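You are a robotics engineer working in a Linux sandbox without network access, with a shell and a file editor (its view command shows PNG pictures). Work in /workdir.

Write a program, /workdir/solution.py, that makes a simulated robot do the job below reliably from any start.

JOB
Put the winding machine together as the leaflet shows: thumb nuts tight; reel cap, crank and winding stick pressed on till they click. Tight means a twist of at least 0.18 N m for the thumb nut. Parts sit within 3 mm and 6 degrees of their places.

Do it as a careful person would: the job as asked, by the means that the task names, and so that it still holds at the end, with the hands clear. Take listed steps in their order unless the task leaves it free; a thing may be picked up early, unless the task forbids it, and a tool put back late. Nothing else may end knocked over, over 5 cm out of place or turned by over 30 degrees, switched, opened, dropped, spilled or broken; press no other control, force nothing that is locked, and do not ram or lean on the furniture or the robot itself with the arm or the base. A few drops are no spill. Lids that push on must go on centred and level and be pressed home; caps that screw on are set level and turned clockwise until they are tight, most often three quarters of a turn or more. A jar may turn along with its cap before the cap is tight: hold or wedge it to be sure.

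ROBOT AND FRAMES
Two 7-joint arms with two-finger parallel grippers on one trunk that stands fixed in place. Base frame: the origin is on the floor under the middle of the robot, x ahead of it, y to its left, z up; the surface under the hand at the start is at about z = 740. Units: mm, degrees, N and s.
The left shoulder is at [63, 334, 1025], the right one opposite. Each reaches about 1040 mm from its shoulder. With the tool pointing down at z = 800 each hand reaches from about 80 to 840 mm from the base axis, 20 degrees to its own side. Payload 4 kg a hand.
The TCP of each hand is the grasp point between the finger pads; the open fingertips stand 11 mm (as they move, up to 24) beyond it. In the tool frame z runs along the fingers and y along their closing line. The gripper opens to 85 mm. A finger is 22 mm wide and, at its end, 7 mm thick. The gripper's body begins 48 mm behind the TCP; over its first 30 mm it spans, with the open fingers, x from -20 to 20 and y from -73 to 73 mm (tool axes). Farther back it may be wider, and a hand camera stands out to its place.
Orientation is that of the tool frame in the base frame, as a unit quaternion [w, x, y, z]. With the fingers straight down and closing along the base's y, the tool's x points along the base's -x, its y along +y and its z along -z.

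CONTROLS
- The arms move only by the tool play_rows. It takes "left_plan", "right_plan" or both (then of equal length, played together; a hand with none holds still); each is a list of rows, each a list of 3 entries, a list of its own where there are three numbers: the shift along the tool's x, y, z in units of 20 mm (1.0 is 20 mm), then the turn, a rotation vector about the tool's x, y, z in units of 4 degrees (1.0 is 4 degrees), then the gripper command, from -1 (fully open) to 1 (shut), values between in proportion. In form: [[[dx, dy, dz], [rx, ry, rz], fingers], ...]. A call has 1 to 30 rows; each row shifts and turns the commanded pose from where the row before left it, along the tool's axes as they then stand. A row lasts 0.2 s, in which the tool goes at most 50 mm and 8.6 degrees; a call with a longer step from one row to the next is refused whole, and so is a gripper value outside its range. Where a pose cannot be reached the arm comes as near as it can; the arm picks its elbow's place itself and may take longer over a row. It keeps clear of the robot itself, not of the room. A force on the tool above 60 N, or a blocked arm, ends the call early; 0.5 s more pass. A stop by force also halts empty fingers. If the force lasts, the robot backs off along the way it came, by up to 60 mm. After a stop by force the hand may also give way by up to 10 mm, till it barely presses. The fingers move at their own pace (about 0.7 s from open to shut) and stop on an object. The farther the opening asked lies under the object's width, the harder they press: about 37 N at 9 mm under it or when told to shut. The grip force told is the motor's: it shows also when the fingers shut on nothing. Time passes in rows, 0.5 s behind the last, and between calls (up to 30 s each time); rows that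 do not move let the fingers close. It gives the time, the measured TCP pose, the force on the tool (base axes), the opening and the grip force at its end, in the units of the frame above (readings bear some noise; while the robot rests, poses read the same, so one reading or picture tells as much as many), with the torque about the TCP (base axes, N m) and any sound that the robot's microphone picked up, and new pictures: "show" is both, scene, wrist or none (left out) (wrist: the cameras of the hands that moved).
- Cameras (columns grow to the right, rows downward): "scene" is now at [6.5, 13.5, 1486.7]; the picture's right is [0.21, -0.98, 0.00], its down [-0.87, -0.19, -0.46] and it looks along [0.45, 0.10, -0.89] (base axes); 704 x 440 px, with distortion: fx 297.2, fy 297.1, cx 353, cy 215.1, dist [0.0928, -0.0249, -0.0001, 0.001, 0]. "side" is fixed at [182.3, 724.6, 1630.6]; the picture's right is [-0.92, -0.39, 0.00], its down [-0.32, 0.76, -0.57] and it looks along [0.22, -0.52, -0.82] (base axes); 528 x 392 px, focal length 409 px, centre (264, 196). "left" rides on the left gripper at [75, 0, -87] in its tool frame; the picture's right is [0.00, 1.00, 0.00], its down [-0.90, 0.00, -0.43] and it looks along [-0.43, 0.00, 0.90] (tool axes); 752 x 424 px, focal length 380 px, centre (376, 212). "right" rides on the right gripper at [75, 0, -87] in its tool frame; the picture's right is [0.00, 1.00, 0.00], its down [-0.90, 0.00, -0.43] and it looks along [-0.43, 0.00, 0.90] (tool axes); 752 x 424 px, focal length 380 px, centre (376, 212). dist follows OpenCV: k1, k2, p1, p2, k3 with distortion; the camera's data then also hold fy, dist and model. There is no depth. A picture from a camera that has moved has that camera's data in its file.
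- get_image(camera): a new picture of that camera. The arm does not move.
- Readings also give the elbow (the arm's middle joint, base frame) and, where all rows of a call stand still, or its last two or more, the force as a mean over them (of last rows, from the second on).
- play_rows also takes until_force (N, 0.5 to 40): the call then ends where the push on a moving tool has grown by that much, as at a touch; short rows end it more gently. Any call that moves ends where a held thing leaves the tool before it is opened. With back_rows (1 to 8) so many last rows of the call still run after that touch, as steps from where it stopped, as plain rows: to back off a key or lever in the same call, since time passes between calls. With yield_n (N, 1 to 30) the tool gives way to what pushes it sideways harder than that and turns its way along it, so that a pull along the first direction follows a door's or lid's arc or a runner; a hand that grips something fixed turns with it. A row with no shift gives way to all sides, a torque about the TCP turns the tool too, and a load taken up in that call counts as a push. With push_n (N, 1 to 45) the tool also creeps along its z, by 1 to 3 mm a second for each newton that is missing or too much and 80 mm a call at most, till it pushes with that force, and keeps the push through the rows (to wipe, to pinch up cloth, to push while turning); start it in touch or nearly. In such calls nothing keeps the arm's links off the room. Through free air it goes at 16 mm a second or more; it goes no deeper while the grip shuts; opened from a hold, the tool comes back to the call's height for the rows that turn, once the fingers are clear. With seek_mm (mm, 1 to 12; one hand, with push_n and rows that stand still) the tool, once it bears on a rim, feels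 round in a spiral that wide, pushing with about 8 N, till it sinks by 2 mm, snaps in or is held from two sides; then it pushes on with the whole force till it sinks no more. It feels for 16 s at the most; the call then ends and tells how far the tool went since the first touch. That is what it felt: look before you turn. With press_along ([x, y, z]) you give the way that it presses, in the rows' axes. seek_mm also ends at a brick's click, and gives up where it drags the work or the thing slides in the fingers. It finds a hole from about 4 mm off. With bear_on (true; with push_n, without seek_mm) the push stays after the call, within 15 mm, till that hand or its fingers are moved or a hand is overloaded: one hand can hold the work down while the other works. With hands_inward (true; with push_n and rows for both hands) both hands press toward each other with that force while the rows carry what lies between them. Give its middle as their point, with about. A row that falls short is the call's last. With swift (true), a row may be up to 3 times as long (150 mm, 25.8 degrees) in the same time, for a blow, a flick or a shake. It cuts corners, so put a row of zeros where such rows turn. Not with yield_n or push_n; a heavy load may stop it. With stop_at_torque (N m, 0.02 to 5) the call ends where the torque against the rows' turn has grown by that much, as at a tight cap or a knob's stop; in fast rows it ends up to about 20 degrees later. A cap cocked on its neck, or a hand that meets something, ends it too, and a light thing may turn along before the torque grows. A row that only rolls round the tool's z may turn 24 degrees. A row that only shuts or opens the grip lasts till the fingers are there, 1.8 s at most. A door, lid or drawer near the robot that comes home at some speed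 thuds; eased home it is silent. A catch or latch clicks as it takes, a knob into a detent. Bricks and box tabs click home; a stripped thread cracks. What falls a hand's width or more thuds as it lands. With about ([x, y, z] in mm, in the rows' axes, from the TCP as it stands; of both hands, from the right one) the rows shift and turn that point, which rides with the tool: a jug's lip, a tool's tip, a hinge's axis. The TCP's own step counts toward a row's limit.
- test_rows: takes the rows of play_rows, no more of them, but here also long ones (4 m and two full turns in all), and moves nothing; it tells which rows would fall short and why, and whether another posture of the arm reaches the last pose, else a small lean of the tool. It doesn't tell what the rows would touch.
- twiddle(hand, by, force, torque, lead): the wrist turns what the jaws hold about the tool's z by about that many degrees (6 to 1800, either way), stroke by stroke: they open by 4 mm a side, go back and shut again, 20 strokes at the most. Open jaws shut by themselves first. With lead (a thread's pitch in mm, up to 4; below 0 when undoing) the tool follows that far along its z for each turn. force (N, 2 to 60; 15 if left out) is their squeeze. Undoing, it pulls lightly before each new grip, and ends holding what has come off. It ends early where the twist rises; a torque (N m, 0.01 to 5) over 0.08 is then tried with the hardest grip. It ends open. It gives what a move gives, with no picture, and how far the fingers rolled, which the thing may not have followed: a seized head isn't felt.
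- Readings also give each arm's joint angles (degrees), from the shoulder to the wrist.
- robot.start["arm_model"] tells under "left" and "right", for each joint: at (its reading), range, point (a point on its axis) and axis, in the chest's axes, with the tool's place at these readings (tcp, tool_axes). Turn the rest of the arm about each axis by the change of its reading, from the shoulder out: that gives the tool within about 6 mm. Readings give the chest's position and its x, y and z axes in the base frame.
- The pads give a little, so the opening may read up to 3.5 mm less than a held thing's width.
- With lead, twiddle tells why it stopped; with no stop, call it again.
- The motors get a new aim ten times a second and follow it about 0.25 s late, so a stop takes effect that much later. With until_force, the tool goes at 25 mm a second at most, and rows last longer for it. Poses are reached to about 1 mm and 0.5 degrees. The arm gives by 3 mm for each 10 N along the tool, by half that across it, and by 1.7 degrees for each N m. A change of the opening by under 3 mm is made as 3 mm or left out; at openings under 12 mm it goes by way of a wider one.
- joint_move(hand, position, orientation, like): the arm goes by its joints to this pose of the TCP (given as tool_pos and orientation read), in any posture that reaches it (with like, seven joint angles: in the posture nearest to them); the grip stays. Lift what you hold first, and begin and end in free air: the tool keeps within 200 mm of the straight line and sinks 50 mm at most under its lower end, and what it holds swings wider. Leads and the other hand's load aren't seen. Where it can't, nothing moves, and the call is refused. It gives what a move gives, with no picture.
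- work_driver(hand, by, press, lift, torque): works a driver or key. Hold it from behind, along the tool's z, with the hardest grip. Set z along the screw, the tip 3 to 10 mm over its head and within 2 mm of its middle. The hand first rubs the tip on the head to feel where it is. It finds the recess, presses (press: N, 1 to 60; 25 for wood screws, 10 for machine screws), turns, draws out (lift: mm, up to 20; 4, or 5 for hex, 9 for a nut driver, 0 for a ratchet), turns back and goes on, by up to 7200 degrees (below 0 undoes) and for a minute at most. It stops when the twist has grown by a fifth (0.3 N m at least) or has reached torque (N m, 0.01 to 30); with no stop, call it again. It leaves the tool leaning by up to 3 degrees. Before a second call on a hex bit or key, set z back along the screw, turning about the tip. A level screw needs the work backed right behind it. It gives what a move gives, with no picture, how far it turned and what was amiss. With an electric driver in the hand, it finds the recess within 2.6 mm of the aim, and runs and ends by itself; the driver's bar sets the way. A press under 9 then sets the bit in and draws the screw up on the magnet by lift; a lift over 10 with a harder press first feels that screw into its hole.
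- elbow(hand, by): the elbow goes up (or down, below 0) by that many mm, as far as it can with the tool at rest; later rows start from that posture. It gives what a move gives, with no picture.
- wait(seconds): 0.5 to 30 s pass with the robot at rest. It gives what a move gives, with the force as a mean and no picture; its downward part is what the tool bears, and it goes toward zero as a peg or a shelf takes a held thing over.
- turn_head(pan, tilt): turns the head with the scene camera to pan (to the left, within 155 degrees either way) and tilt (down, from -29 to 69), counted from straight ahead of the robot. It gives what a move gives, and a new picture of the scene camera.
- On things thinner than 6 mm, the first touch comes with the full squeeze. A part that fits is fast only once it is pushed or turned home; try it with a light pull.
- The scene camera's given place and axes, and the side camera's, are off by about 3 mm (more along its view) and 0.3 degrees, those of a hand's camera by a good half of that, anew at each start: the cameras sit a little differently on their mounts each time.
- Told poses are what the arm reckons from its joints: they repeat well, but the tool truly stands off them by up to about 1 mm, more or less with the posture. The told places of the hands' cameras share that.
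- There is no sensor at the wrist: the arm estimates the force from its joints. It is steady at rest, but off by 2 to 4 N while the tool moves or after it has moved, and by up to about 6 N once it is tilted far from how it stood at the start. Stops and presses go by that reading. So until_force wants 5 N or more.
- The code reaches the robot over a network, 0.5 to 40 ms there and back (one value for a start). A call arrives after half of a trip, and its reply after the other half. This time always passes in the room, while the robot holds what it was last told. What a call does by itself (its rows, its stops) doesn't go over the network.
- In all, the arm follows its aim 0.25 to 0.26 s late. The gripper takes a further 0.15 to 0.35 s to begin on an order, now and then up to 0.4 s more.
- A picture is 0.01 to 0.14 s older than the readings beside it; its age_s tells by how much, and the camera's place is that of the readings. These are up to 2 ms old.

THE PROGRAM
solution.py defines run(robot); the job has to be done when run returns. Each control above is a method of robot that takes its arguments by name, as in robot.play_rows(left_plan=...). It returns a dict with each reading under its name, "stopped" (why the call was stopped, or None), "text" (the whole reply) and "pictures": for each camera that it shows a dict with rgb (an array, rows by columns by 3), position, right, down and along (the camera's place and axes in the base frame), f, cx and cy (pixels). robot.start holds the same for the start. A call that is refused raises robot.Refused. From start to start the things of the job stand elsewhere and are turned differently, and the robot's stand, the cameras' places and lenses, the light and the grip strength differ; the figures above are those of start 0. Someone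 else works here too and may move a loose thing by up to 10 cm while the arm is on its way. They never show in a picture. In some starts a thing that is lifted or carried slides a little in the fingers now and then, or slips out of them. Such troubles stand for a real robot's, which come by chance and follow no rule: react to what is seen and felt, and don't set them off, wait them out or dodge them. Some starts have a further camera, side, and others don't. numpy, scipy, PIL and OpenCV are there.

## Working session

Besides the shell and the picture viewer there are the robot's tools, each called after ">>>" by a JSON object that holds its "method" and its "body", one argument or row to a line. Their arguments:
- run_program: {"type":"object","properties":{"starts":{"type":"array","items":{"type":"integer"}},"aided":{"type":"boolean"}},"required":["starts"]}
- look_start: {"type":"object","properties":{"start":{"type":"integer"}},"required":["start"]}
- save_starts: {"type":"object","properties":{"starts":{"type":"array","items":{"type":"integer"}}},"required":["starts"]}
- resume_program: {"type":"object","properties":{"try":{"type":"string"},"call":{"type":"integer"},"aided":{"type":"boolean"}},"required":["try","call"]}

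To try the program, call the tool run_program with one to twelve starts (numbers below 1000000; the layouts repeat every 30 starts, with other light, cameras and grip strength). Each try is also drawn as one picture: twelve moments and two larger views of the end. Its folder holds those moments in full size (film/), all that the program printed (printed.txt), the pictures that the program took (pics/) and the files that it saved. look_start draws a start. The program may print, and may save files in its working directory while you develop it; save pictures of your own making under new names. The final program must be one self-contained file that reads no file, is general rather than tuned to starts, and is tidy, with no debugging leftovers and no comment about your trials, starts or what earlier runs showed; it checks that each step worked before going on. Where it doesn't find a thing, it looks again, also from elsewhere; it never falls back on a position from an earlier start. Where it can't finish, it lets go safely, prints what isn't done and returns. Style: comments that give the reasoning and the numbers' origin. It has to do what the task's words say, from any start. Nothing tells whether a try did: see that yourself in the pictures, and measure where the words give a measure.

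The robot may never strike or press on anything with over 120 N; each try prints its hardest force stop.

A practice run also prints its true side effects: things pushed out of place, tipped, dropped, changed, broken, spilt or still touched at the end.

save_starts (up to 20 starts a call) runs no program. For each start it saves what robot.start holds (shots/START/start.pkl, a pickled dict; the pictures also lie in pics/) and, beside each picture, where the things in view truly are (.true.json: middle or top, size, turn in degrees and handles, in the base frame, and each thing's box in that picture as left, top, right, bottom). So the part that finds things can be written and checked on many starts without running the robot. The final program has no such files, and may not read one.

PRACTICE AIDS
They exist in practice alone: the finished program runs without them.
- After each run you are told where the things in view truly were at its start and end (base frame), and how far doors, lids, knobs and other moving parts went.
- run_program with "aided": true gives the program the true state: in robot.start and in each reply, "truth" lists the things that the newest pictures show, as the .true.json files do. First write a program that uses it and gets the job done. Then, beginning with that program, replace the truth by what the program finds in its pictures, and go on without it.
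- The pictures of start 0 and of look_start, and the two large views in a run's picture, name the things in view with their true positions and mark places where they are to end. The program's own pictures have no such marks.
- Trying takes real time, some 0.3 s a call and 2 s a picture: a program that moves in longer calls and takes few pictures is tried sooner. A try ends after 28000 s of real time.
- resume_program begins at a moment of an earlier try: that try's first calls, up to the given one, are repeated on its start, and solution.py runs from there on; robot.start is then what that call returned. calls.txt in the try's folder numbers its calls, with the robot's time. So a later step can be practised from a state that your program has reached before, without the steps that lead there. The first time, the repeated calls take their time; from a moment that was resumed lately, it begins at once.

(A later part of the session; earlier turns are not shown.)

```bash
cd /workdir; cat src/a_head.py src/g_arm.py src/h_plan.py
```

```text
"""Put the winding machine together as its leaflet shows."""
import math
from collections import Counter, namedtuple
from functools import cached_property, lru_cache

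import cv2
import numpy as np
from scipy.spatial import ConvexHull
from scipy.spatial.transform import Rotation

# ---------------------------------------------------------------- geometry

UP = np.array([0.0, 0.0, 1.0])


def unit(v):
    return v / np.linalg.norm(v, axis=-1, keepdims=True)


def turn(axis, degrees):
    return Rotation.from_rotvec(unit(np.asarray(axis, float)) * math.radians(degrees)).as_matrix()


def rotvec(matrix):
    return Rotation.from_matrix(matrix).as_rotvec()


def angle_between(a, b):
    return math.degrees(math.acos(np.clip(unit(a) @ unit(b), -1, 1)))


def heading(v):
    return math.degrees(math.atan2(v[1], v[0]))


def wrap(degrees):
    return (degrees + 180) % 360 - 180


class Pose:
    """A rigid placement: the columns of R are its axes, t is its origin."""

    def __init__(self, t=(0, 0, 0), R=np.eye(3)):
        self.t, self.R = np.array(t, float), np.array(R, float)

    def __matmul__(self, other):
        return Pose(self(other.t), self.R @ other.R)

    def __call__(self, points):
        return np.asarray(points, float) @ self.R.T + self.t

    def local(self, points):
        return (np.asarray(points, float) - self.t) @ self.R

    def inverse(self):
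        return Pose(-self.t @ self.R, self.R.T)

    def shifted(self, by):
        return Pose(self.t + by, self.R)

    def twisted(self, twist, pivot):
        """Shifted by twist[:3] and turned by the rotation vector twist[3:] about pivot."""
        R = Rotation.from_rotvec(twist[3:]).as_matrix()
        return Pose(pivot + R @ (self.t - pivot) + twist[:3], R @ self.R)


def level(x, y, z, yaw=0.0):
    return Pose((x, y, z), turn(UP, yaw))


# ---------------------------------------------------------------- the arms

DOWN = np.diag([-1.0, 1.0, -1.0])       # fingers down, camera on the robot's side
# The hand camera in the tool's frame, from the robot's description.
HAND_CAMERA = Pose((75, 0, -87), np.column_stack([(0, 1, 0), unit(np.array([-0.9034, 0, -0.4288])),
                                                  unit(np.array([-0.4288, 0, 0.9034]))]))


def pointing_down(yaw):
    return turn(UP, yaw) @ DOWN


def upright(tool):
    """The tool's pose with its tilt taken out."""
    axis = np.cross(tool.R[:, 2], -UP)
    if np.linalg.norm(axis) < 1e-9:
        return tool
    return Pose(tool.t, turn(axis, angle_between(tool.R[:, 2], -UP)) @ tool.R)


def tip_reach(opening):
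    """How far the fingertips stand beyond the TCP. The fingers swing on 57 mm
    links; this gives the stated 11 mm when open and 24 mm when shut."""
    return math.sqrt(57.15 ** 2 - (opening / 2 - 4.9) ** 2) - 32.7


def grip_command(opening):
    return float(np.clip(1 - opening / 42.5, -1, 1))


@lru_cache(None)
def hand_model(opening):
    """Boxes round the fingers, their links, the body and the wrist."""
    tip, inner = tip_reach(opening), opening / 2
    boxes = [Box((-20, -38 - inner * 0.83, -80), (20, 38 + inner * 0.83, -48)),
             Box((-46, -46, -320), (80, 46, -105)), Box((-38, -42, -105), (38, 42, -70))]
    for side in (-1, 1):
        for half, y0, y1, z0, z1 in ((11, inner, inner + 7.5, tip - 40, tip),
                                     (8, inner + 7, inner + 14, tip - 40, tip - 14),
                                     (14, inner + 2, inner + 28, tip - 62, tip - 36),
                                     (20, 0.5 * inner + 6, inner + 24, -60, tip - 44)):
            ys = sorted((side * y0, side * y1))
            boxes.append(Box((-half, ys[0], z0), (half, ys[1], z1)))
    return Model(boxes, spacing=3.0)


@lru_cache(None)
def hand_points(*openings):
    """Points all over the hand and its camera at these openings, fingertips first."""
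    models = [hand_model(opening) for opening in openings] + [Model([Box((40, -46, -130), (95, 46, -78))], spacing=4.0)]
    points = np.vstack([part for model in models for part in [model.skin] + [line[0] for line in model.creases]])
    points = points[points[:, 2] > -150]
    return points[np.argsort(-points[:, 2])]


class Trouble(Exception):
    """A move went wrong. where is the place to look over before trying again."""

    def __init__(self, what, where=None):
        super().__init__(what)
        self.where = where


class Arm:
    """One arm. Rows are relative, so the commanded pose is kept here as aim."""

    def __init__(self, link, name):
        self.link, self.name = link, name
        self.side = 1 if name == 'left' else -1
        model = link.robot.start['arm_model'][name]
        points = np.array(model['point'])
        self.shoulder = np.array([*points[0, :2], points[1, 2]]) + link.reading['chest position']
        self.upper = np.linalg.norm(points[3] - points[1])
        self.fore = np.linalg.norm(points[5] - points[3])
        self.hand = np.linalg.norm(model['tcp'] - points[5])
        self.aim = self.pose
        self.asked = self.opening
        self.load = None
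        self.barred = []        # poses that the arm has failed to reach
        # Far enough out for the other arm to work anywhere within its reach.
        self.parking = Pose((330, 600 * self.side, 1080), pointing_down(90 * self.side))
        # Found by looking: how its camera sits, what that shows for grey, and where it sees the plate.
        self.mount_error, self.grey, self.plate = Pose(), (0, 0, 0), None

    def read(self, what):
        return self.link.reading[f'{self.name}_{what}']

    @property
    def pose(self):
        w, x, y, z = self.read('orientation')
        return Pose(self.read('tool_pos'), Rotation.from_quat([x, y, z, w]).as_matrix())

    @property
    def opening(self):
        return self.read('grip_width')

    @property
    def force(self):
        return np.array(self.read('ft_force'))

    def load_height(self, goal):
        """How far the held part is above a pose."""
        return (self.pose @ self.load.pose).t[2] - goal.t[2]

    def joints_for(self, pose):
        """Joint angles for a pose with the elbow straight up, or None."""
        to_wrist = pose.t - self.hand * pose.R[:, 2] - self.shoulder
        span = np.linalg.norm(to_wrist)
        cosine = (span ** 2 - self.upper ** 2 - self.fore ** 2) / (2 * self.upper * self.fore)
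        if abs(cosine) > 1:
            return None
        elbow, azimuth = math.acos(cosine), heading(to_wrist)
        lift = math.acos(to_wrist[2] / span) - math.atan2(self.fore * math.sin(elbow),
                                                          self.upper + self.fore * cosine)
        forearm = turn(UP, azimuth) @ turn((0, 1, 0), math.degrees(lift + elbow))
        w = forearm.T @ pose.R
        roll, spin = math.atan2(w[1, 2], w[0, 2]), math.atan2(-w[2, 1], w[2, 0])
        return np.degrees([-self.side * math.radians(azimuth), lift, 0, elbow,
                           self.side * roll, math.acos(np.clip(w[2, 2], -1, 1)), self.side * spin])

    def spine(self, pose, q):
        """Points along the arm's middle, from the shoulder to the TCP, at joint angles q."""
        elbow = self.shoulder + turn(UP, -self.side * q[0]) @ turn((0, 1, 0), q[1]) @ (self.upper * UP)
        joints = [self.shoulder, elbow, pose.t - self.hand * pose.R[:, 2], pose.t]
        return np.vstack([np.linspace(a, b, 5) for a, b in zip(joints, joints[1:])])

    @cached_property
    def parked_partner(self):
        return self.spine(self.parking, self.joints_for(self.parking)) * [1, -1, 1]

    def slack(self, pose):
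        """Degrees to spare at the joint nearest to its end or to a singular
        posture; below zero the pose is out of reach. The robot also keeps the
        middles of its arms some 150 mm apart."""
        q = self.joints_for(pose)
        if q is None or any(np.linalg.norm(pose.t - other.t) < 130 and np.trace(pose.R.T @ other.R) > 2.5
                            for other in self.barred):      # within 41 degrees
            return -90.0
        slack = min(q[3] - 5, 145 - q[3], 115 - q[5], q[5] - 12, 120 - abs(q[4]), 168 - abs(q[6]), 120 - abs(q[0]))
        if slack > 0 and self.side * pose.t[1] < 0:
            apart = np.linalg.norm(self.spine(pose, q)[:, None] - self.parked_partner, axis=-1).min()
            return min(slack, (apart - 190) / 4)
        return slack

    def within_reach(self, pose):
        """The pose, drawn in toward easy reach till the arm can take it."""
        away = (pose.t - self.shoulder) * [1, 1, 0]
        inward = unit(away) * np.sign(450 - np.linalg.norm(away))
        return next((p for p in (pose.shifted(d * inward) for d in range(0, 300, 2)) if self.slack(p) > 2), pose)

    def path(self, start, goal, step, degrees=8.0):
        """Poses on the straight way to goal. The wrist rolls the way round
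        that its last joint allows."""
        cross = np.cross(start.R[:, 2], goal.R[:, 2])
        tilt = angle_between(start.R[:, 2], goal.R[:, 2])
        axis = cross if np.linalg.norm(cross) > 1e-9 else UP
        roll = heading((start.R.T @ turn(axis, -tilt) @ goal.R)[:, 0])
        q0, q1 = self.joints_for(start), self.joints_for(goal)
        if q0 is not None and q1 is not None:
            roll += 360 * round((self.side * (q1[6] - q0[6]) - roll) / 360)
        n = max(1, math.ceil(np.linalg.norm(goal.t - start.t) / step), math.ceil(math.hypot(tilt, roll) / degrees))
        return [Pose(start.t + s * (goal.t - start.t), turn(axis, s * tilt) @ start.R @ turn(UP, s * roll))
                for s in np.arange(1, n + 1) / n]

    def play(self, poses, **options):
        """Follows the poses, one a row. Returns why it stopped early, or None."""
        while poses:
            poses = self.path(self.aim, poses[0], 49, 8.5) + poses[1:]
            rows, at = [], self.aim
            for pose in poses[:30]:
                step = at.inverse() @ pose
                rows.append([(step.t / 20).round(6).tolist(), (np.degrees(rotvec(step.R)) / 4).round(6).tolist(),
                             grip_command(self.asked)])
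                at = pose
            reply = self.link.call('play_rows', **{f'{self.name}_plan': rows}, **options)
            stopped = reply['stopped'] or next((f'{key}: {reply[key]}' for key in reply if 'out of reach' in key), None)
            # An aim that is not the robot's own would send long moves astray. Poses are
            # reached to about 1 mm and 0.5 degrees; beyond that, the measured one is nearer.
            error = at.inverse() @ self.pose
            astray = np.linalg.norm(error.t) > 3 or np.linalg.norm(rotvec(error.R)) > math.radians(0.6)
            if astray and not options: log('    astray', error.t.round(1), np.degrees(rotvec(error.R)).round(1))  # DEV
            self.aim = self.pose if stopped or astray or 'push_n' in options else at
            if stopped:
                return stopped
            poses = poses[30:]
        return None

    def move(self, *goals, step=40.0, **options):
        """Goes straight from goal to goal, resting a row at each so that no corner is cut."""
        poses, at = [], self.aim
        for goal in goals:
            if np.linalg.norm(goal.t - at.t) > 0.01 or not np.allclose(goal.R, at.R, atol=1e-4):
                poses += self.path(at, goal, step) + [goal]
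            at = goal
        return self.play(poses + [at], **options)

    def settle(self, goal):
        """Goes to a pose close by and takes out the arm's lag, of up to 2 mm.
        Part of that is friction, which the next move releases, hence the 0.7."""
        stopped = self.move(goal, step=15)
        for _ in range(2):
            error = np.concatenate([goal.t - self.pose.t, rotvec(goal.R @ self.pose.R.T)])
            if stopped or np.linalg.norm(error[:3]) + 100 * np.linalg.norm(error[3:]) < 0.6:
                break
            stopped = self.move(self.aim.twisted(0.7 * error, self.aim.t))
        return stopped

    def set_opening(self, opening):
        self.asked = opening
        self.play([self.aim] * 2)

    def take_posture(self, pose):
        """Goes to pose by the joints, elbow up, whatever the posture was. Tells whether it could."""
        x, y, z, w = Rotation.from_matrix(pose.R).as_quat()
        try:
            stopped = self.link.call('joint_move', hand=self.name, position=pose.t.tolist(), orientation=[w, x, y, z],
                                     like=self.joints_for(pose).tolist())['stopped']
        except self.link.robot.Refused as e:
            log('joint_move refused', e)  # DEV
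            return False
        self.aim = self.pose if stopped else pose
        return not stopped

    def look(self):
        picture = self.link.call('get_image', camera=self.name)['pictures'][self.name]
        view = View(picture, self.mount_error, self.grey)
        view.tool = view.told @ HAND_CAMERA.inverse()       # finer than the rounded quaternion
        view.blockers.append((hand_model(round(self.opening)), view.tool))
        return view


class Link:
    """The robot, its newest readings and the number of clicks heard so far."""

    def __init__(self, robot):
        self.robot, self.reading, self.clicks = robot, dict(robot.start), 0

    def call(self, control, **arguments):
        reply = getattr(self.robot, control)(**arguments)
        self.reading.update(reply)
        self.clicks += any(sound in str(reply.get('heard')) for sound in ('click', 'snap'))
        CALLS[0] += 1  # DEV
        if reply.get('heard'): log('   HEARD', reply['heard'])  # DEV
        return reply


# ---------------------------------------------------------------- planning a move

def top_of(thing):
    return max(thing.pose(solid.vertices())[:, 2].max() for solid in thing.model.solids)


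class Ground:
    """Height maps of all that stands on the table, in 1 mm cells, with things
    widened by 0 to 4 mm. The hand comes and goes vertically, so it is clear
    on its whole way if it ends above them."""

    CORNER, SIZE = np.array([100, -850]), np.array([900, 1700])

    def __init__(self, things):
        heights = np.full(self.SIZE[::-1], 10 * TABLE, np.uint16)      # in tenths of a mm
        solids = [thing.pose(solid.vertices()) for thing in things for solid in thing.model.solids]
        for corners in sorted(solids, key=lambda corners: corners[:, 2].max()):
            hull = cv2.convexHull(np.round((corners[:, :2] - self.CORNER) * 16).astype(np.int32))
            cv2.fillConvexPoly(heights, hull, round(10 * corners[:, 2].max()), shift=4)
        self.maps = [cv2.dilate(heights, cv2.getStructuringElement(cv2.MORPH_ELLIPSE, (k, k))) for k in (1, 3, 5, 7, 9)]

    def heights(self, points, widened=0):
        i, j = np.clip(np.round(points[:, :2] - self.CORNER).astype(int), 0, self.SIZE - 1).T
        return self.maps[widened][j, i] / 10

    def room(self, pose, points):
        """Roughly the millimetres to spare beside the points: 0 to 5. They must pass 1.2 mm over things."""
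        for some in (points[:150], points):
            placed = pose(some)
            if (placed[:, 2] < self.heights(placed) + 1.2).any():
                return 0
        return 1 + sum(bool((placed[:, 2] > self.heights(placed, k) + 1.2).all()) for k in (1, 2, 3, 4))


# Where a part may be gripped: a frame in which the fingers close along y, the
# width there, and from where to where along that frame's z it is so wide.
OWN = Pose()
GRIPS = {'spindle wheel': [(OWN, 12, 18, 46)], 'drive wheel': [(OWN, 12, 18, 46)], 'idler wheel': [(OWN, 38, 3, 13)],
         'sleeve': [(OWN, 18, 4, 20)], 'bridge bar': [(OWN, 28, 0, 8)], 'thumb nut': [(OWN, 25.5, 5, 13)],
         'disc': [(OWN, 26, 2, 7)], 'spring': [(OWN, 13, 3, 16)], 'roller': [(OWN, 20, 2, 24)],
         'reel': [(OWN, 50, 2, 26)], 'cap': [(OWN, 18, 4, 13)], 'stick': [(OWN, 28, 3, 12)],
         'crank': [(OWN, 19, 2, 13),
                   (level(36, 0, 0, 90), 14, 17, 34),                                       # by its knob
                   (Pose((0, 0, 6.75), np.roll(np.eye(3), 1, 0)), 13.5, -8, 8)]}            # by its hub's faces
GAPE = 10.0     # mm by which the fingers come and go wider than the part


class Hold:
    """A way to hold a part: the TCP's pose in the part's frame, and how good a grip that is."""

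    def __init__(self, kind, hand, width, merit):
        self.kind, self.hand, self.width, self.merit = kind, hand, width, merit
        self.points = hand_points(width + 2, width + GAPE)

    @cached_property
    def fits(self):
        """Whether the pads alone touch the part."""
        return not MODELS[self.kind].contains(self.hand(self.points), 0.7).any()


@lru_cache(None)
def holds(kind, lean):
    """The holds in which the hand leans by so many degrees from a grip's axis,
    in families of one orientation, the best of each first."""
    families = []
    for frame, width, low, high in GRIPS[kind] if lean else GRIPS[kind][:1]:
        line, tip = np.outer(np.arange(low, high + 0.1, 0.5), UP), tip_reach(width)
        for flip in (0, 180) if lean or kind not in ROUND else (0,):
            R, family = turn((0, 1, 0), lean) @ pointing_down(flip), []
            # A nut must be held in the middle to be turned.
            for across in (0,) if kind == 'thumb nut' and not lean else (0, -3, 3, -6, 6):
                for depth in range(-9, 22):
                    hand = Pose(((low + high) // 2 + 0.5) * UP - R @ (across, 0, tip - depth), R)
                    x, _, z = hand.local(line).T
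                    contact = 0.5 * ((np.abs(x) < 10) & (z < tip - 0.4) & (z > tip - 34)).sum()     # on the pads
                    if contact >= 3.5:
                        merit = 1.5 * math.log(contact) - 0.15 * abs(across) - 0.01 * depth
                        family.append(Hold(kind, frame @ hand, width, merit))
            families.append(sorted(family, key=lambda hold: -hold.merit))
    return families


class Load(Thing):
    """A part in a hand. Its pose is in the tool's frame."""

    def __init__(self, kind, pose, hold):
        super().__init__(kind, pose)
        self.hold = hold

    def find_in(self, view):
        """The part may have slid down or swung about the line of closing."""
        free = freedom(0.7, 0.1, 0.7, 0.2, 1, 0 if self.kind in ROUND else 1, axes=view.tool.R)
        tries = [fit(self.model, (view.tool @ self.pose).shifted(-slide * UP), [view], free) for slide in (0, 2, 4, 7)]
        supports = [edge_support(self.model, pose, [view]) for pose in tries]
        best = int(np.argmax(np.array(supports) - [0, 0.05, 0.07, 0.09]))
        log('   slides', np.round(supports, 2), (view.tool.local(tries[best].t) - self.pose.t).round(1))  # DEV
        if supports[best] > 0.4:
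            self.pose = view.tool.inverse() @ tries[best]


def alike(kind, pose, step):
    """The poses in which a part looks just the same."""
    poses = [pose]
    if kind in REVERSIBLE:
        poses.append(pose @ Pose(MODELS[kind].hi[2] * UP, turn((0, 1, 0), 180)))
    if kind in ROUND:       # lying, one of them has its x straight up
        return [p @ level(0, 0, 0, heading(p.R[2]) * (abs(p.R[2, 2]) < 0.999) + yaw)
                for p in poses for yaw in range(0, 360, step)]
    return poses


# An arm, with a hold, takes a thing from the pose start to the pose goal.
Move = namedtuple('Move', 'arm thing hold start goal worth')


def reachable(arm, poses, hand, least_slack):
    """Those of a part's poses at which the arm can hold it so, there and
    above, each with its ease, the easiest first. Beyond 60 degrees of tilt the
    hand's body comes too close to the table."""
    rated = []
    for pose in poses:
        tool = pose @ hand
        tilt = angle_between(tool.R[:, 2], -UP)
        if tilt < 60 and (slack := min(arm.slack(tool), arm.slack(tool.shifted(35 * UP)))) > least_slack:
            twist = abs(wrap(heading(tool.R[:, 1]) - 90 - 90 * arm.side))
            across = max(0, -arm.side * tool.t[1])      # into the other arm's half
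            rated.append((math.log(min(slack, 25)) - twist / 300 - tilt / 100 - across / 200, pose))
    return sorted(rated, key=lambda pair: -pair[0])


def roomiest(ground, hold, rated):
    """The best of the rated poses for a hold, as (room, ease, pose)."""
    best = (0, -np.inf, None)
    for ease, pose in rated:
        if 5 + ease <= best[0] + best[1]:
            break
        room = ground.room(pose @ hold.hand, hold.points)
        if room and room + ease > best[0] + best[1]:
            best = (room, ease, pose)
    return best


def best_move(arm, ground, thing, goals, leans, least_room, least_slack):
    """The best way for an arm to bring a thing to one of the goals, or None."""
    starts, best = alike(thing.kind, thing.pose, 5), None
    for family in (family for lean in leans for family in holds(thing.kind, lean)):
        picks = reachable(arm, starts, family[0].hand, least_slack)
        puts = reachable(arm, goals, family[0].hand, least_slack) if picks else []
        for hold in family if puts else ():
            if best and hold.merit + 5 + picks[0][0] + puts[0][0] <= best.worth:
                break
            pick_room, pick_ease, start = roomiest(ground, hold, picks)
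            if pick_room >= least_room and hold.fits:
                put_room, put_ease, goal = roomiest(ground, hold, puts)
                worth = hold.merit + min(pick_room, put_room) + pick_ease + put_ease
                if put_room >= least_room and (not best or worth > best.worth):
                    best = Move(arm, thing, hold, start, goal, worth)
    return best
```

```bash
cd /workdir; cat src/i_bench.py src/j_job.py src/k_dev.py
```

```text
# ---------------------------------------------------------------- the table

class GiveUp(Exception):
    """The job cannot be finished."""


class Bench:
    """What has been found on the table, and the arms' ways over it."""

    def __init__(self, link):
        self.link, self.arms = link, [Arm(link, 'left'), Arm(link, 'right')]
        self.trays, self.fixtures, self.loose = [], [], []
        self.mounted = []       # (kind, pose in the plate's frame)
        self.unseen = []        # what the fingers have met where nothing was known to be
        self.mistaken = []      # doubtful finds that a closer look has not borne out

    def machine(self, arm):
        return [Thing('plate', arm.plate, PLATE)] + [Thing(kind, arm.plate @ pose) for kind, pose in self.mounted]

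    def ground(self, arm, without=None):
        things = self.machine(arm) + self.fixtures + self.loose + self.unseen + [Thing('leaflet', arm.plate, LEAFLET)]
        return Ground([thing for thing in things + [Thing('felt', tray, FELT) for tray in self.trays]
                       if thing is not without])

    def floor(self, plan):
        """Heights of the table, the trays and the plate at these places."""
        heights = np.full(plan.shape[:-1], TABLE)
        for pose, half in [(tray, (128, 143)) for tray in self.trays] + [(self.arms[0].plate, PLATE.hi[:2])]:
            heights[(np.abs((plan - pose.t[:2]) @ pose.R[:2, :2]) < half).all(-1)] = pose.t[2]
        return heights

    def nearest_arms(self, point):
        return sorted(self.arms, key=lambda arm: np.linalg.norm(point - arm.shoulder))

    def travel(self, arm, goal):
        """Up, across with the hand upright and 10 mm over everything, and down
        to goal. The other arm makes way first."""
        for other in self.arms:
            if other is not arm and np.linalg.norm(other.aim.t - other.parking.t) > 20:
                self.travel(other, other.parking)
        # The tallest loose part is the stick, and it may have been moved to anywhere.
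        ceiling = 10 + max([TABLE + TRAY_FLOOR + MODELS['stick'].hi[2]]
                           + [TABLE + PLATE_THICKNESS + pose.t[2] + MODELS[kind].hi[2] for kind, pose in self.mounted])
        points = hand_points(round(arm.opening), round(max(arm.asked, arm.opening)))
        if arm.load:
            points = np.vstack([points, arm.load.pose(arm.load.model.skin)])
        way = [arm.aim, upright(arm.aim), upright(goal), goal]
        swept = [pose for a, b in zip(way, way[1:]) for pose in arm.path(a, b, np.inf)] + way[:1]
        height = ceiling - min((points @ pose.R[2]).min() for pose in swept)
        way = [arm.within_reach(Pose([*pose.t[:2], max(height, pose.t[2])], pose.R)) for pose in way]
        stopped = arm.move(*way, goal)
        if not stopped and np.linalg.norm(arm.aim.t - goal.t) > 3:
            stopped = arm.move(goal)
        if stopped:
            log('travel stopped', arm.pose.t.round(), goal.t.round(), short(self.link))  # DEV
            place = arm.pose.t
            if 'out of reach' in stopped:
                arm.barred.append(goal)
            if 'other arm' in stopped:      # from there it is only let go toward its own side
                arm.move(arm.aim.shifted((10, 90 * arm.side, 30)), step=49)
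            raise Trouble(f'the {arm.name} arm was stopped on its way ({stopped})', place)

    def overviews(self, arm, place):
        """Pictures in which to seek something large: the head's first one, then new ones from elsewhere."""
        yield View(self.link.robot.start['pictures']['scene'])
        for yaw in (0, 90):
            self.travel(arm, arm.within_reach(Pose([*place[:2], 1080], pointing_down(yaw * arm.side))))
            yield arm.look()
        self.travel(arm, arm.parking)
        yield View(self.link.call('turn_head', pan=heading(place), tilt=55)['pictures']['scene'])

    def find_plate(self, arm):
        """Finds the plate, which lies crosswise ahead, and calibrates the arm's camera on it."""
        ahead = np.array([560, 0, TABLE + PLATE_THICKNESS])
        for overview in self.overviews(arm, ahead):
            rough, _ = find_patch(overview, greenness, (280, 130), ahead, 350, range(-120, -59, 3))
            views = []
            for yaw in (200, 110, 20):
                R = pointing_down(yaw * arm.side)
                self.travel(arm, arm.within_reach(Pose(rough.t + 115 * UP + 10 * R[:, 0], R)))
                views.append(arm.look())
            mount_error, plate, support = calibrate(views, rough)
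            log('plate', arm.name, mount_error.t.round(1), plate.t.round(1), round(heading(plate.R[:, 0]), 2), round(support, 2))  # DEV
            if support > 0.6:
                arm.mount_error, arm.plate = mount_error, plate
                return
        raise GiveUp('the base plate was not found')

    def find_tray(self, arm):
        """Finds the tray on the arm's side of the plate. Gives a sweep of it and of the table beside it."""
        beside = arm.plate((-310 * arm.side, -10, TRAY_FLOOR - PLATE_THICKNESS))
        for overview in self.overviews(arm, beside):
            rough, _ = find_patch(overview, greyness, (240, 266), beside, 90, range(-114, -65, 2))
            area = rough @ level(-30 * arm.side, 0, 0)
            views = self.photograph(arm, area)
            tray = locate(FELT, rough, views)
            log('tray', arm.name, tray.t.round(1), round(edge_support(FELT, tray, views), 2))  # DEV
            if edge_support(FELT, tray, views) > 0.4:
                felt = tray([(x, y, 0) for x in range(-110, 111, 11) for y in range(-120, 121, 12)])
                colours = np.vstack([sample(view.rgb, view.project(felt)[None])[0][view.sees(felt)] for view in views])
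                arm.grey = np.median(log_colour(colours), 0)
                for view in views:
                    view.grey = arm.grey
                self.trays.append(tray)
                self.fixtures.append(Thing('tray', tray, RIM))
                return self.sweep(arm, area, views)
        raise GiveUp(f'the {arm.name} tray was not found')

    def photograph(self, arm, area):
        """Five overlapping pictures along the x of an area, from the robot's middle outward."""
        views, arm.asked = [], 85
        for outward in range(-130, 191, 80):
            R = pointing_down(heading(area.R[:, 0]) + 90 + 90 * arm.side)
            self.travel(arm, arm.within_reach(Pose(area((-arm.side * outward, 0, 150)), R)))
            views.append(arm.look())
        return views

    def sweep(self, arm, area, views):
        """What at least two of those pictures show."""
        for view in views:
            view.blockers += [(thing.model, thing.pose) for thing in self.machine(arm)[1:]]
        corners = area([(-arm.side * outward, y, 0) for outward in (-180, 240) for y in (-170, 200)])
        return Sweep(views, corners.min(0), corners.max(0), self.floor)

    def take_stock(self, arm, sweeps):
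        """Seeks in the sweeps the parts that are unaccounted for."""
        missing = KIT - Counter([thing.kind for thing in self.loose] + [kind for kind, _ in self.mounted])
        for thing in recognise(sweeps, missing, self.machine(arm) + self.fixtures + self.loose + self.mistaken):
            self.loose.append(self.grounded(thing))
            (len(missing) < 8 or thing.score < .5 or thing.tilt > 3) and log('found', thing.kind, thing.middle.round(), round(thing.tilt), round(thing.score, 2))  # DEV
            on_trestles = thing.kind == 'bridge bar' and thing.pose.t[2] > TABLE + TRAY_FLOOR + 9
            if on_trestles and all(other.kind != 'trestle' for other in self.fixtures):
                self.fixtures += [Thing('trestle', thing.pose @ level(x, 0, -TRESTLE.hi[2]), TRESTLE) for x in (-40, 40)]

    def grounded(self, thing):
        """Sets a part that is seen standing at about floor height exactly on the floor, which is known better."""
        gap = thing.pose.t[2] - self.floor(thing.pose.t[None, :2])[0]
        if thing.tilt < 4 and abs(gap) < 2:
            thing.pose = thing.pose.shifted(-gap * UP)
        return thing

    def get_bearings(self):
        sweeps = []
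        for arm in self.arms:       # elbows up, from whatever posture they were left in
            if not any(arm.take_posture(Pose((x, y * arm.side, 1080), pointing_down(yaw * arm.side)))
                       for x, y in ((330, 600), (380, 380), (480, 200)) for yaw in (90, 0, 180)):
                raise GiveUp(f'the {arm.name} arm cannot take its working posture')
        for arm in self.arms:
            self.find_plate(arm)
            sweeps.append(self.find_tray(arm))
        self.take_stock(self.arms[0], sweeps)

    def survey(self, place):
        """Looks the table over round a place, forgets what is no longer there and seeks what is missing."""
        arm = self.nearest_arms(place)[0]
        u, v, _ = arm.plate.local(place)
        area = arm.plate @ level(u, np.clip(v, -90, 30), 0)     # clear of the leaflet, and over the table
        sweep = self.sweep(arm, area, self.photograph(arm, area))
        self.loose = [thing for thing in self.loose if sum(view.sees(thing.middle[None])[0] for view in sweep.views) < 3
                      or self.grounded(thing.measure(sweep.views)).score > LIKELY]
        self.take_stock(arm, [sweep])

    def find(self, kind):
        """The loose parts of a kind. If none is known, the table is searched, then searched from other places."""
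        plate = self.arms[0].plate
        places = [plate((u, v, 0)) for v, us in ((-40, (-320, 0, 320)), (30, (-160, 160, -480, 480)), (-90, (-250, 0, 250)))
                  for u in us]
        while not (things := [thing for thing in self.loose if thing.kind == kind]):
            if not places:
                raise GiveUp(f'no {kind} was found')
            if len(places) == 3:    # the close look may have been the one that erred
                self.mistaken = []
            self.survey(places.pop(0))
        return things

    def resting_places(self, ground, kind, standing):
        """Free poses in which to set a part down for a while, standing or lying:
        on the table before the plate, where both arms reach, or in a tray."""
        spots = [self.arms[0].plate((u, v, -PLATE_THICKNESS)) for u in (0, -60, 60) for v in (-115, -145)]
        spots += [tray((x, y, 0)) for tray in self.trays for x in (-60, 0, 60) for y in (-70, 0)]
        if not standing:
            stances = [plan.stance for plan in ways_to_rest(kind) if 20 < angle_between(plan.stance.R[:, 2], UP) < 160]
            poses = [level(*spot, yaw) @ stance for spot in spots for yaw in range(0, 360, 30) for stance in stances]
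        elif kind == 'crank':
            # It tips over on a flat floor, so its arm is laid on a tray's rim, which is 1 mm too high for it.
            poses = [tray @ level(0, 0, 0, yaw) @ Pose((inside - 33, along, 0.2), turn((0, 1, 0), -1.4))
                     for tray in self.trays for yaw, inside in ((0, 125), (90, 140), (180, 125), (270, 140))
                     for along in range(-90, 91, 30)]
        else:
            poses = [level(*spot, yaw) for spot in spots for yaw in range(0, 360, 30)]
        return [pose for pose in poses if ground.room(pose.shifted(2.5 * UP), MODELS[kind].skin) == 5]


# ---------------------------------------------------------------- the job

def on_pin(kind, pin, height):
    return f'{kind} on the {pin} pin', kind, level(*PINS[pin][:2], height)


# The leaflet's steps, with each part's seat in the plate's frame. The heights
# add up from the washers (3 mm) and the parts' own sizes.
STEPS = [on_pin('spindle wheel', 'spindle', 3), on_pin('idler wheel', 'idler', 3), on_pin('drive wheel', 'drive', 3),
         on_pin('sleeve', 'left stud', 0), on_pin('sleeve', 'right stud', 0),
         ('bridge bar over the studs', 'bridge bar', level(36, 30, 20)),
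         on_pin('thumb nut', 'left stud', 28), on_pin('thumb nut', 'right stud', 28),
         on_pin('disc', 'tension', 0), on_pin('disc', 'tension', 8), on_pin('spring', 'tension', 16),
         on_pin('thumb nut', 'tension', 31), on_pin('roller', 'roller', 0), on_pin('reel', 'reel', 0),
         on_pin('cap', 'reel', 28), on_pin('crank', 'drive', 41), on_pin('stick', 'spindle', 42)]
PRESSED = ('cap', 'crank', 'stick')
PITCH, THREAD = 1.25, 7.0       # mm: the studs' pitch, and how far over its seat a nut is set on
TWIST = 0.27                    # N m: half as much again as the job asks
TOUCH = 8                       # N: well over the error of the force reading
LEANS = [0] + [sign * lean for lean in (15, 35, 55, 75, 90, 105, 125, 145) for sign in (1, -1)]


class Job:
    def __init__(self, robot):
        self.link = Link(robot)
        self.bench = Bench(self.link)

    def first_move(self, ground, thing, seat, moves, room, slack):
        """The first of so many moves that bring a part to its seat, or None. The
        moves before the last set it down: to hand it on to the other arm, to
        stand it up, or to lay it so that it can be stood up."""
        for arm in self.bench.nearest_arms(thing.middle):
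            if moves == 1:
                goals = alike(thing.kind, arm.plate @ seat, 5) if thing.standing else []
            else:
                goals = self.bench.resting_places(ground, thing.kind, moves == 2)
            for _ in range(8):
                move = best_move(arm, ground, thing, goals, (0,) if moves == 1 else LEANS, room, slack)
                if not move:
                    break
                # Later moves need wider margins, as a part never ends quite where it is put.
                if moves == 1 or self.first_move(ground, Thing(thing.kind, move.goal), seat, moves - 1, 4, 8):
                    return move
                goals = [goal for goal in goals if np.linalg.norm(goal.t - move.goal.t) > 80
                         or not (thing.kind in ROUND and moves == 2 or np.allclose(goal.R, move.goal.R, atol=0.1))]
        return None

    def next_move(self, kind, seat):
        """The next move toward filling a seat, and whether it is the last. Room
        to spare comes first, few moves second."""
        things = sorted(self.bench.find(kind), key=lambda thing: -thing.score)
        grounds = [self.bench.ground(self.bench.nearest_arms(thing.middle)[0], thing) for thing in things]
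        for room in (3, 1):
            for moves in (1, 2, 3, 4):
                for thing, ground in zip(things, grounds):
                    if move := self.first_move(ground, thing, seat, moves, room, 3):
                        return move, moves == 1
        raise Trouble(f'there is no room to take hold of the {kind}', things[0].middle)

    def take(self, move):
        """Looks at the part from straight above and from where the hand will go down, then grips it."""
        bench, arm, thing, hold = self.bench, move.arm, move.thing, move.hold
        hand, before = move.start @ hold.hand, thing.pose
        lift = (top_of(thing) + 10 - hand(hold.points)[:, 2].min()) * UP
        arm.asked = hold.width + GAPE
        R = upright(hand).R
        bench.travel(arm, arm.within_reach(Pose(thing.middle + 115 * UP - 55 * R[:, 0], R)))
        views = [arm.look()]
        bench.travel(arm, hand.shifted(lift))
        views.append(arm.look())
        for view in views:
            view.blockers += [(other.model, other.pose) for other in bench.loose + bench.machine(arm)[1:]
                              if other is not thing and np.linalg.norm(other.middle - thing.middle) < 120]
        doubtful = thing.score < SURE
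        there = (thing.measure(views, 3, (8, 5, 3, 2, 1.5)).score > LIKELY
                 and edge_support(thing.model, thing.pose, views[1:]) > 0.35)
        sup = [round(edge_support(thing.model, thing.pose, [v]), 2) for v in views]  # DEV
        change = bench.grounded(thing).pose @ before.inverse()
        start = change @ move.start
        log(' see', round(thing.score, 2), sup, (start.t - move.start.t).round(1), np.degrees(rotvec(change.R)).round(1), true(self.link, thing))  # DEV
        if not there:
            bench.loose.remove(thing)
            bench.mistaken += [thing] * doubtful
            raise Trouble(f'the {thing.kind} is not where it was seen', thing.middle)
        if np.linalg.norm((start @ hold.hand).t - hand.t) > 3 or np.linalg.norm(rotvec(change.R)) > math.radians(6):
            raise Trouble(f'the {thing.kind} lies a little otherwise than it was seen')

        hand = start @ hold.hand
        arm.settle(hand.shifted(lift))
        stopped = arm.move(arm.aim.shifted(-lift), step=4, until_force=TOUCH)
        if stopped and arm.pose.t[2] > hand.t[2] + 1.5:
            log(' blocked', (arm.pose.t - hand.t).round(1), arm.force)  # DEV
            bench.unseen += [Thing('unseen', arm.pose @ Pose((0, side * (arm.asked / 2 + 4), tip_reach(arm.asked))), TOUCHED)
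                             for side in (-1, 1)]
            arm.move(hand.shifted(lift), step=15)
            raise Trouble(f'the fingers met something on their way to the {thing.kind}', thing.middle)
        if not stopped and np.linalg.norm(arm.pose.t - hand.t) > 0.8:
            arm.settle(hand)
        held = arm.pose.inverse() @ start
        held.t[1] = hold.hand.inverse().t[1]        # the fingers centre it
        arm.set_opening(0)
        log(' grip', arm.opening, arm.force, (held.t - hold.hand.inverse().t).round(1))  # DEV
        bench.loose.remove(thing)
        if not hold.width - 4 < arm.opening < hold.width + 2:
            self.let_go(arm, hold.width, lift[2])
            raise Trouble(f'the fingers did not close properly on the {thing.kind}', thing.middle)
        arm.load = Load(thing.kind, held, hold)
        arm.move(arm.aim.shifted(lift), step=10)
        self.check_grip(arm)

    def check_grip(self, arm):
        if arm.opening < arm.load.hold.width - 5:
            kind, arm.load = arm.load.kind, None
            log(' LOST', arm.pose.t.round(), short(self.link))  # DEV
            raise Trouble(f'the {kind} slipped out of the fingers', arm.pose.t)

    def let_go(self, arm, width, rise):
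        arm.set_opening(width + GAPE)
        arm.load = None
        arm.move(arm.aim.shifted(rise * UP), step=15)

    def hover(self, arm, goal):
        """Carries the part to 6 mm over whatever lies under its goal, and finds
        how it now sits in the fingers. Gives its height over goal and the picture."""
        load = arm.load
        skin = goal(load.model.skin)
        height = 6 + max(0, (self.bench.ground(arm).heights(skin, 2) - skin[:, 2]).max())
        self.bench.travel(arm, (goal @ load.pose.inverse()).shifted(height * UP))
        self.check_grip(arm)
        view = arm.look()
        load.find_in(view)
        log('   hover', arm.opening, true(self.link, Thing(load.kind, view.tool @ load.pose)))  # DEV
        view.blockers.append((load.model, view.tool @ load.pose))
        return height, view

    def lower(self, arm, goal, height):
        """Lowers the part from that height to goal, till it bears on something."""
        arm.settle((goal @ arm.load.pose.inverse()).shifted(height * UP))
        unslid = arm.pose.t[2] - (goal @ arm.load.hold.hand).t[2]      # in case the picture has misled
        arm.move(arm.aim.shifted(-(max(height, unslid) + 2.5) * UP), step=2.5, until_force=TOUCH)
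        log(' down', goal.local((arm.pose @ arm.load.pose).t).round(1), arm.force, short(self.link))  # DEV
        self.check_grip(arm)

    def set_down(self, arm, goal):
        load = arm.load
        self.lower(arm, goal, self.hover(arm, goal)[0])
        thing = Thing(load.kind, goal)
        self.let_go(arm, load.hold.width, top_of(thing) + 10 - arm.pose(load.hold.points)[:, 2].min())
        self.bench.loose.append(thing)

    def mount(self, arm, goal):
        """Puts the held part on its pin, makes it fast there and checks it."""
        bench, load, clicks = self.bench, arm.load, self.link.clicks
        seat = arm.plate.inverse() @ goal
        # How high it may come to bear and yet be on the pin. The pin's top is 8 mm or more over any seat.
        limit = THREAD + 3 if load.kind == 'thumb nut' else 6.5 if load.kind in PRESSED else 3.5
        for _ in range(3):
            height, view = self.hover(arm, goal)
            # The arm's error changes with its posture, so the plate is measured again from here.
            view.blockers += [(thing.model, thing.pose) for thing in bench.machine(arm)[1:]]
            plate = fit(PLATE, arm.plate, [view], freedom(1, 1, 0.2, 0, 0, 0.3), (3, 2, 1.5))
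            log(' plate', ((plate @ seat).t - goal.t).round(1), round(edge_support(PLATE, plate, [view]), 2))  # DEV
            goal = plate @ seat
            self.lower(arm, goal, height)
            if arm.load_height(goal) > limit:
                arm.play([arm.aim] * 3, push_n=10, seek_mm=3)
                log(' seek', goal.local((arm.pose @ load.pose).t).round(1), arm.force, short(self.link))  # DEV
                self.check_grip(arm)
            if arm.load_height(goal) < limit:
                break
            arm.move(arm.aim.shifted((height - arm.load_height(goal)) * UP), step=10)
        else:
            raise Trouble(f'the {load.kind} did not go on')
        if load.kind == 'thumb nut':
            self.tighten(arm, goal)
        elif load.kind in PRESSED:
            # From about 20 N a part slides in the fingers; the stick alone is tall enough to bear on the palm then.
            self.press(arm, (16, 25, 35, 45, 45) if load.kind == 'stick' else (16,), clicks)
        thing, over = Thing(load.kind, goal), max(height, load.model.hi[2]) + 10
        self.let_go(arm, load.hold.width, goal.t[2] + over - arm.pose(load.hold.points)[:, 2].min())
        if load.kind in PRESSED and self.link.clicks == clicks:
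            self.press_from_above(arm, thing, clicks)
        if load.kind in PRESSED + ('thumb nut',): self.is_seen(arm, thing, (None,))  # DEV
        if not (self.link.clicks > clicks if load.kind in PRESSED
                else load.kind == 'thumb nut' or self.is_seen(arm, thing)):
            bench.loose.append(thing)       # if it is there, it will be put on afresh
            raise Trouble(f'the {load.kind} is not home')
        bench.mounted.append((load.kind, seat))

    def is_seen(self, arm, thing, yaws=(None, 90, 180)):
        """Whether a part shows on its seat, from here or else from another side.
        One picture gives a height to within about 3 mm."""
        seat = thing.pose
        for yaw in yaws:
            if yaw:
                R = pointing_down(yaw * arm.side)
                self.bench.travel(arm, arm.within_reach(Pose(thing.middle + 90 * UP - 20 * R[:, 0], R)))
            view = arm.look()
            view.blockers += [(other.model, other.pose) for other in self.bench.machine(arm)[1:]]
            seen = fit(thing.model, seat, [view], freedom(0.4, 0.4, 3, 0, 0, 0 if thing.kind in ROUND else 3),
                       (6, 4, 2, 1.5))
            log(' seen', seat.local(seen.t).round(1), round(heading((seat.R.T @ seen.R)[:, 0]), 1), round(edge_support(thing.model, seen, [view]), 2), round(colour_support(thing.model, seen, [view]), 2), 'seat', true(self.link, thing))  # DEV
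            if edge_support(thing.model, seen, [view]) > 0.45 and abs(seen.t[2] - seat.t[2]) < 4:
                return True
        return False

    def tighten(self, arm, seat):
        """Screws the held nut down till the wrist feels the twist. A twist that
        comes before most of the thread is used up is not the seat's."""
        rolled = 0
        while rolled / 360 * PITCH < THREAD + 3:
            reply = self.link.call('twiddle', hand=arm.name, by=840, force=15, torque=TWIST if hasattr(self, 'probed') else 0.1, lead=PITCH)
            arm.aim, rolled = arm.pose, rolled + max(reply['fingers rolled'], 120)
            log('  twiddle', seat.local((arm.pose @ arm.load.pose).t).round(1), arm.opening, short(self.link), self.link.reading['t'])  # DEV
            if 'torque asked' in str(reply['stopped']) and rolled / 360 * PITCH > THREAD - 2:
                self.probe_nut(arm, seat)  # DEV
                return
        raise GiveUp('a thumb nut did not get tight')

    def press(self, arm, forces, clicks):
        """Pushes harder and harder till there is a click, giving way sideways so that the push stays straight."""
        for force in forces:
            if self.link.clicks == clicks:
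                p0 = arm.pose.t  # DEV
                arm.play([arm.aim] * 8, push_n=force, yield_n=4)
                log('  press', force, (arm.pose.t - p0).round(1), arm.force, arm.opening, short(self.link))  # DEV

    def press_from_above(self, arm, thing, clicks):
        """Presses a part that sits on its pin with the tips of the shut fingers."""
        top = thing.pose(thing.model.solids[0].hi[2] * UP)
        above = Pose(top + (tip_reach(0) + 8) * UP, upright(arm.aim).R)
        clear = arm.aim
        arm.set_opening(0)
        arm.settle(above)
        arm.move(arm.aim.shifted(-9 * UP), step=2.5, until_force=TOUCH)
        log('  top', (arm.pose.t - above.t + 8 * UP).round(1), arm.force)  # DEV
        self.press(arm, (25, 35, 45, 45), clicks)
        self.press(arm, (45,), self.link.clicks); arm.look()  # DEV
        arm.move(clear, step=15)
        arm.set_opening(50)

    def put_aside(self, arm):
        """Frees the hand by setting its part down, in the way that it is held."""
        load, ground = arm.load, self.bench.ground(arm)
        places = [pose for standing in (True, False) for pose in self.bench.resting_places(ground, load.kind, standing)]
        _, _, goal = roomiest(ground, load.hold, reachable(arm, places, load.hold.hand, 8))
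        if goal is None:
            raise GiveUp(f'there is no room to set the {load.kind} down')
        self.set_down(arm, goal)

    def free_hands(self):
        for arm in self.bench.arms:
            if arm.load:
                self.check_grip(arm)
                self.put_aside(arm)

    def do_step(self, kind, seat):
        self.bench.unseen, self.bench.mistaken, doubtful = [], [], None
        for arm in self.bench.arms:
            arm.barred = []
        for _ in range(10):
            try:
                self.free_hands()
                if doubtful is not None:
                    place, doubtful = doubtful, None
                    self.bench.survey(place)
                move, direct = self.next_move(kind, seat)
                log('>', kind, move.arm.name, 'direct' if direct else 'prepare', 'worth', round(move.worth, 1), 'tilt', round(move.thing.tilt), 'hand', move.hold.hand.t.round(1), round(angle_between(move.hold.hand.R[:, 2], -UP)), 't', self.link.reading['t'])  # DEV
                self.take(move)
                if direct:
                    return self.mount(move.arm, move.goal)
                self.set_down(move.arm, move.goal)
            except Trouble as trouble:
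                print(f'Trying again: {trouble}.')
                log('TROUBLE', trouble)  # DEV
                doubtful = doubtful if trouble.where is None else trouble.where
        raise GiveUp(f'the {kind} could not be fitted')

    def withdraw(self):
        """Leaves nothing in the hands and takes them clear of the work."""
        for arm in sorted(self.bench.arms, key=lambda arm: arm.pose.t[2]):
            try:
                if arm.load:
                    self.put_aside(arm)
            except (GiveUp, Trouble):
                if arm.load:        # then it is left on whatever lies beneath
                    arm.move(arm.aim.shifted((TABLE - arm.aim.t[2]) * UP), step=4, until_force=TOUCH)
                    self.let_go(arm, arm.load.hold.width, 80)
            try:
                self.bench.travel(arm, arm.parking)
            except Trouble as trouble:
                print(f'Could not withdraw: {trouble}.')

    def probe_nut(self, arm, seat):  # DEV
        if hasattr(self, 'probed'): return  # DEV
        self.probed = True  # DEV
        for tq in (0, .14, .18, .22, .27, .33, .4, .6):  # DEV
            if tq: r = self.link.call('twiddle', hand=arm.name, by=60, force=15, torque=tq); arm.aim = arm.pose; txt = short(self.link)  # DEV
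            arm.look(); near = min(self.link.reading['truth'], key=lambda t: np.linalg.norm(np.array(t['centre']) - seat.t - 7 * UP))  # DEV
            log('  PROBE', tq, near['yaw'], txt if tq else '')  # DEV


def run(robot):
    job, done = Job(robot), 0
    try:
        job.bench.get_bearings()
        for _, kind, seat in STEPS:
            job.do_step(kind, seat)
            done += 1
    except (GiveUp, Trouble, robot.Refused) as reason:
        print(f'Stopped: {reason}. Not done: ' + '; '.join(name for name, _, _ in STEPS[done:]) + '.')
    job.withdraw()
    log('END', done, job.link.reading['t'])  # DEV
import time  # DEV
LOG = []  # DEV
def log(*a, quiet=False):  # DEV
    line = ' '.join(str(x) for x in a).replace('np.float64', '')  # DEV
    with open('log.txt', 'a') as f: f.write(f'{CALLS[0]:4d} {line}\n')  # DEV
    if a[0] in ('END',): print(line, 'wall', round(time.time() - T0))  # DEV
T0 = time.time(); CALLS = [0]  # DEV
def short(L):  # DEV
    t = L.reading['text']  # DEV
    return ' | '.join(l[:110] for l in t.split('\n') if not l.startswith(('left_', 'right_', 't:', 'chest', 'head', 'truth', 'left joints', 'right joints')))[:300]  # DEV

def true(L, thing):  # DEV
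    T = L.reading.get('truth')  # DEV
    if not T: return ''  # DEV
    t = min(T, key=lambda t: np.linalg.norm(np.array(t['centre']) - thing.middle))  # DEV
    return f"TRUE {t['name'][-6:]} {(np.array(t['centre']) - thing.middle).round(1)} " + ' '.join(f'{k}={t[k]}' for k in ('tilt', 'yaw') if k in t and (t['tilt'] if k == 'tilt' else 'crank' in t['name'] or 'bar' in t['name']))  # DEV
```

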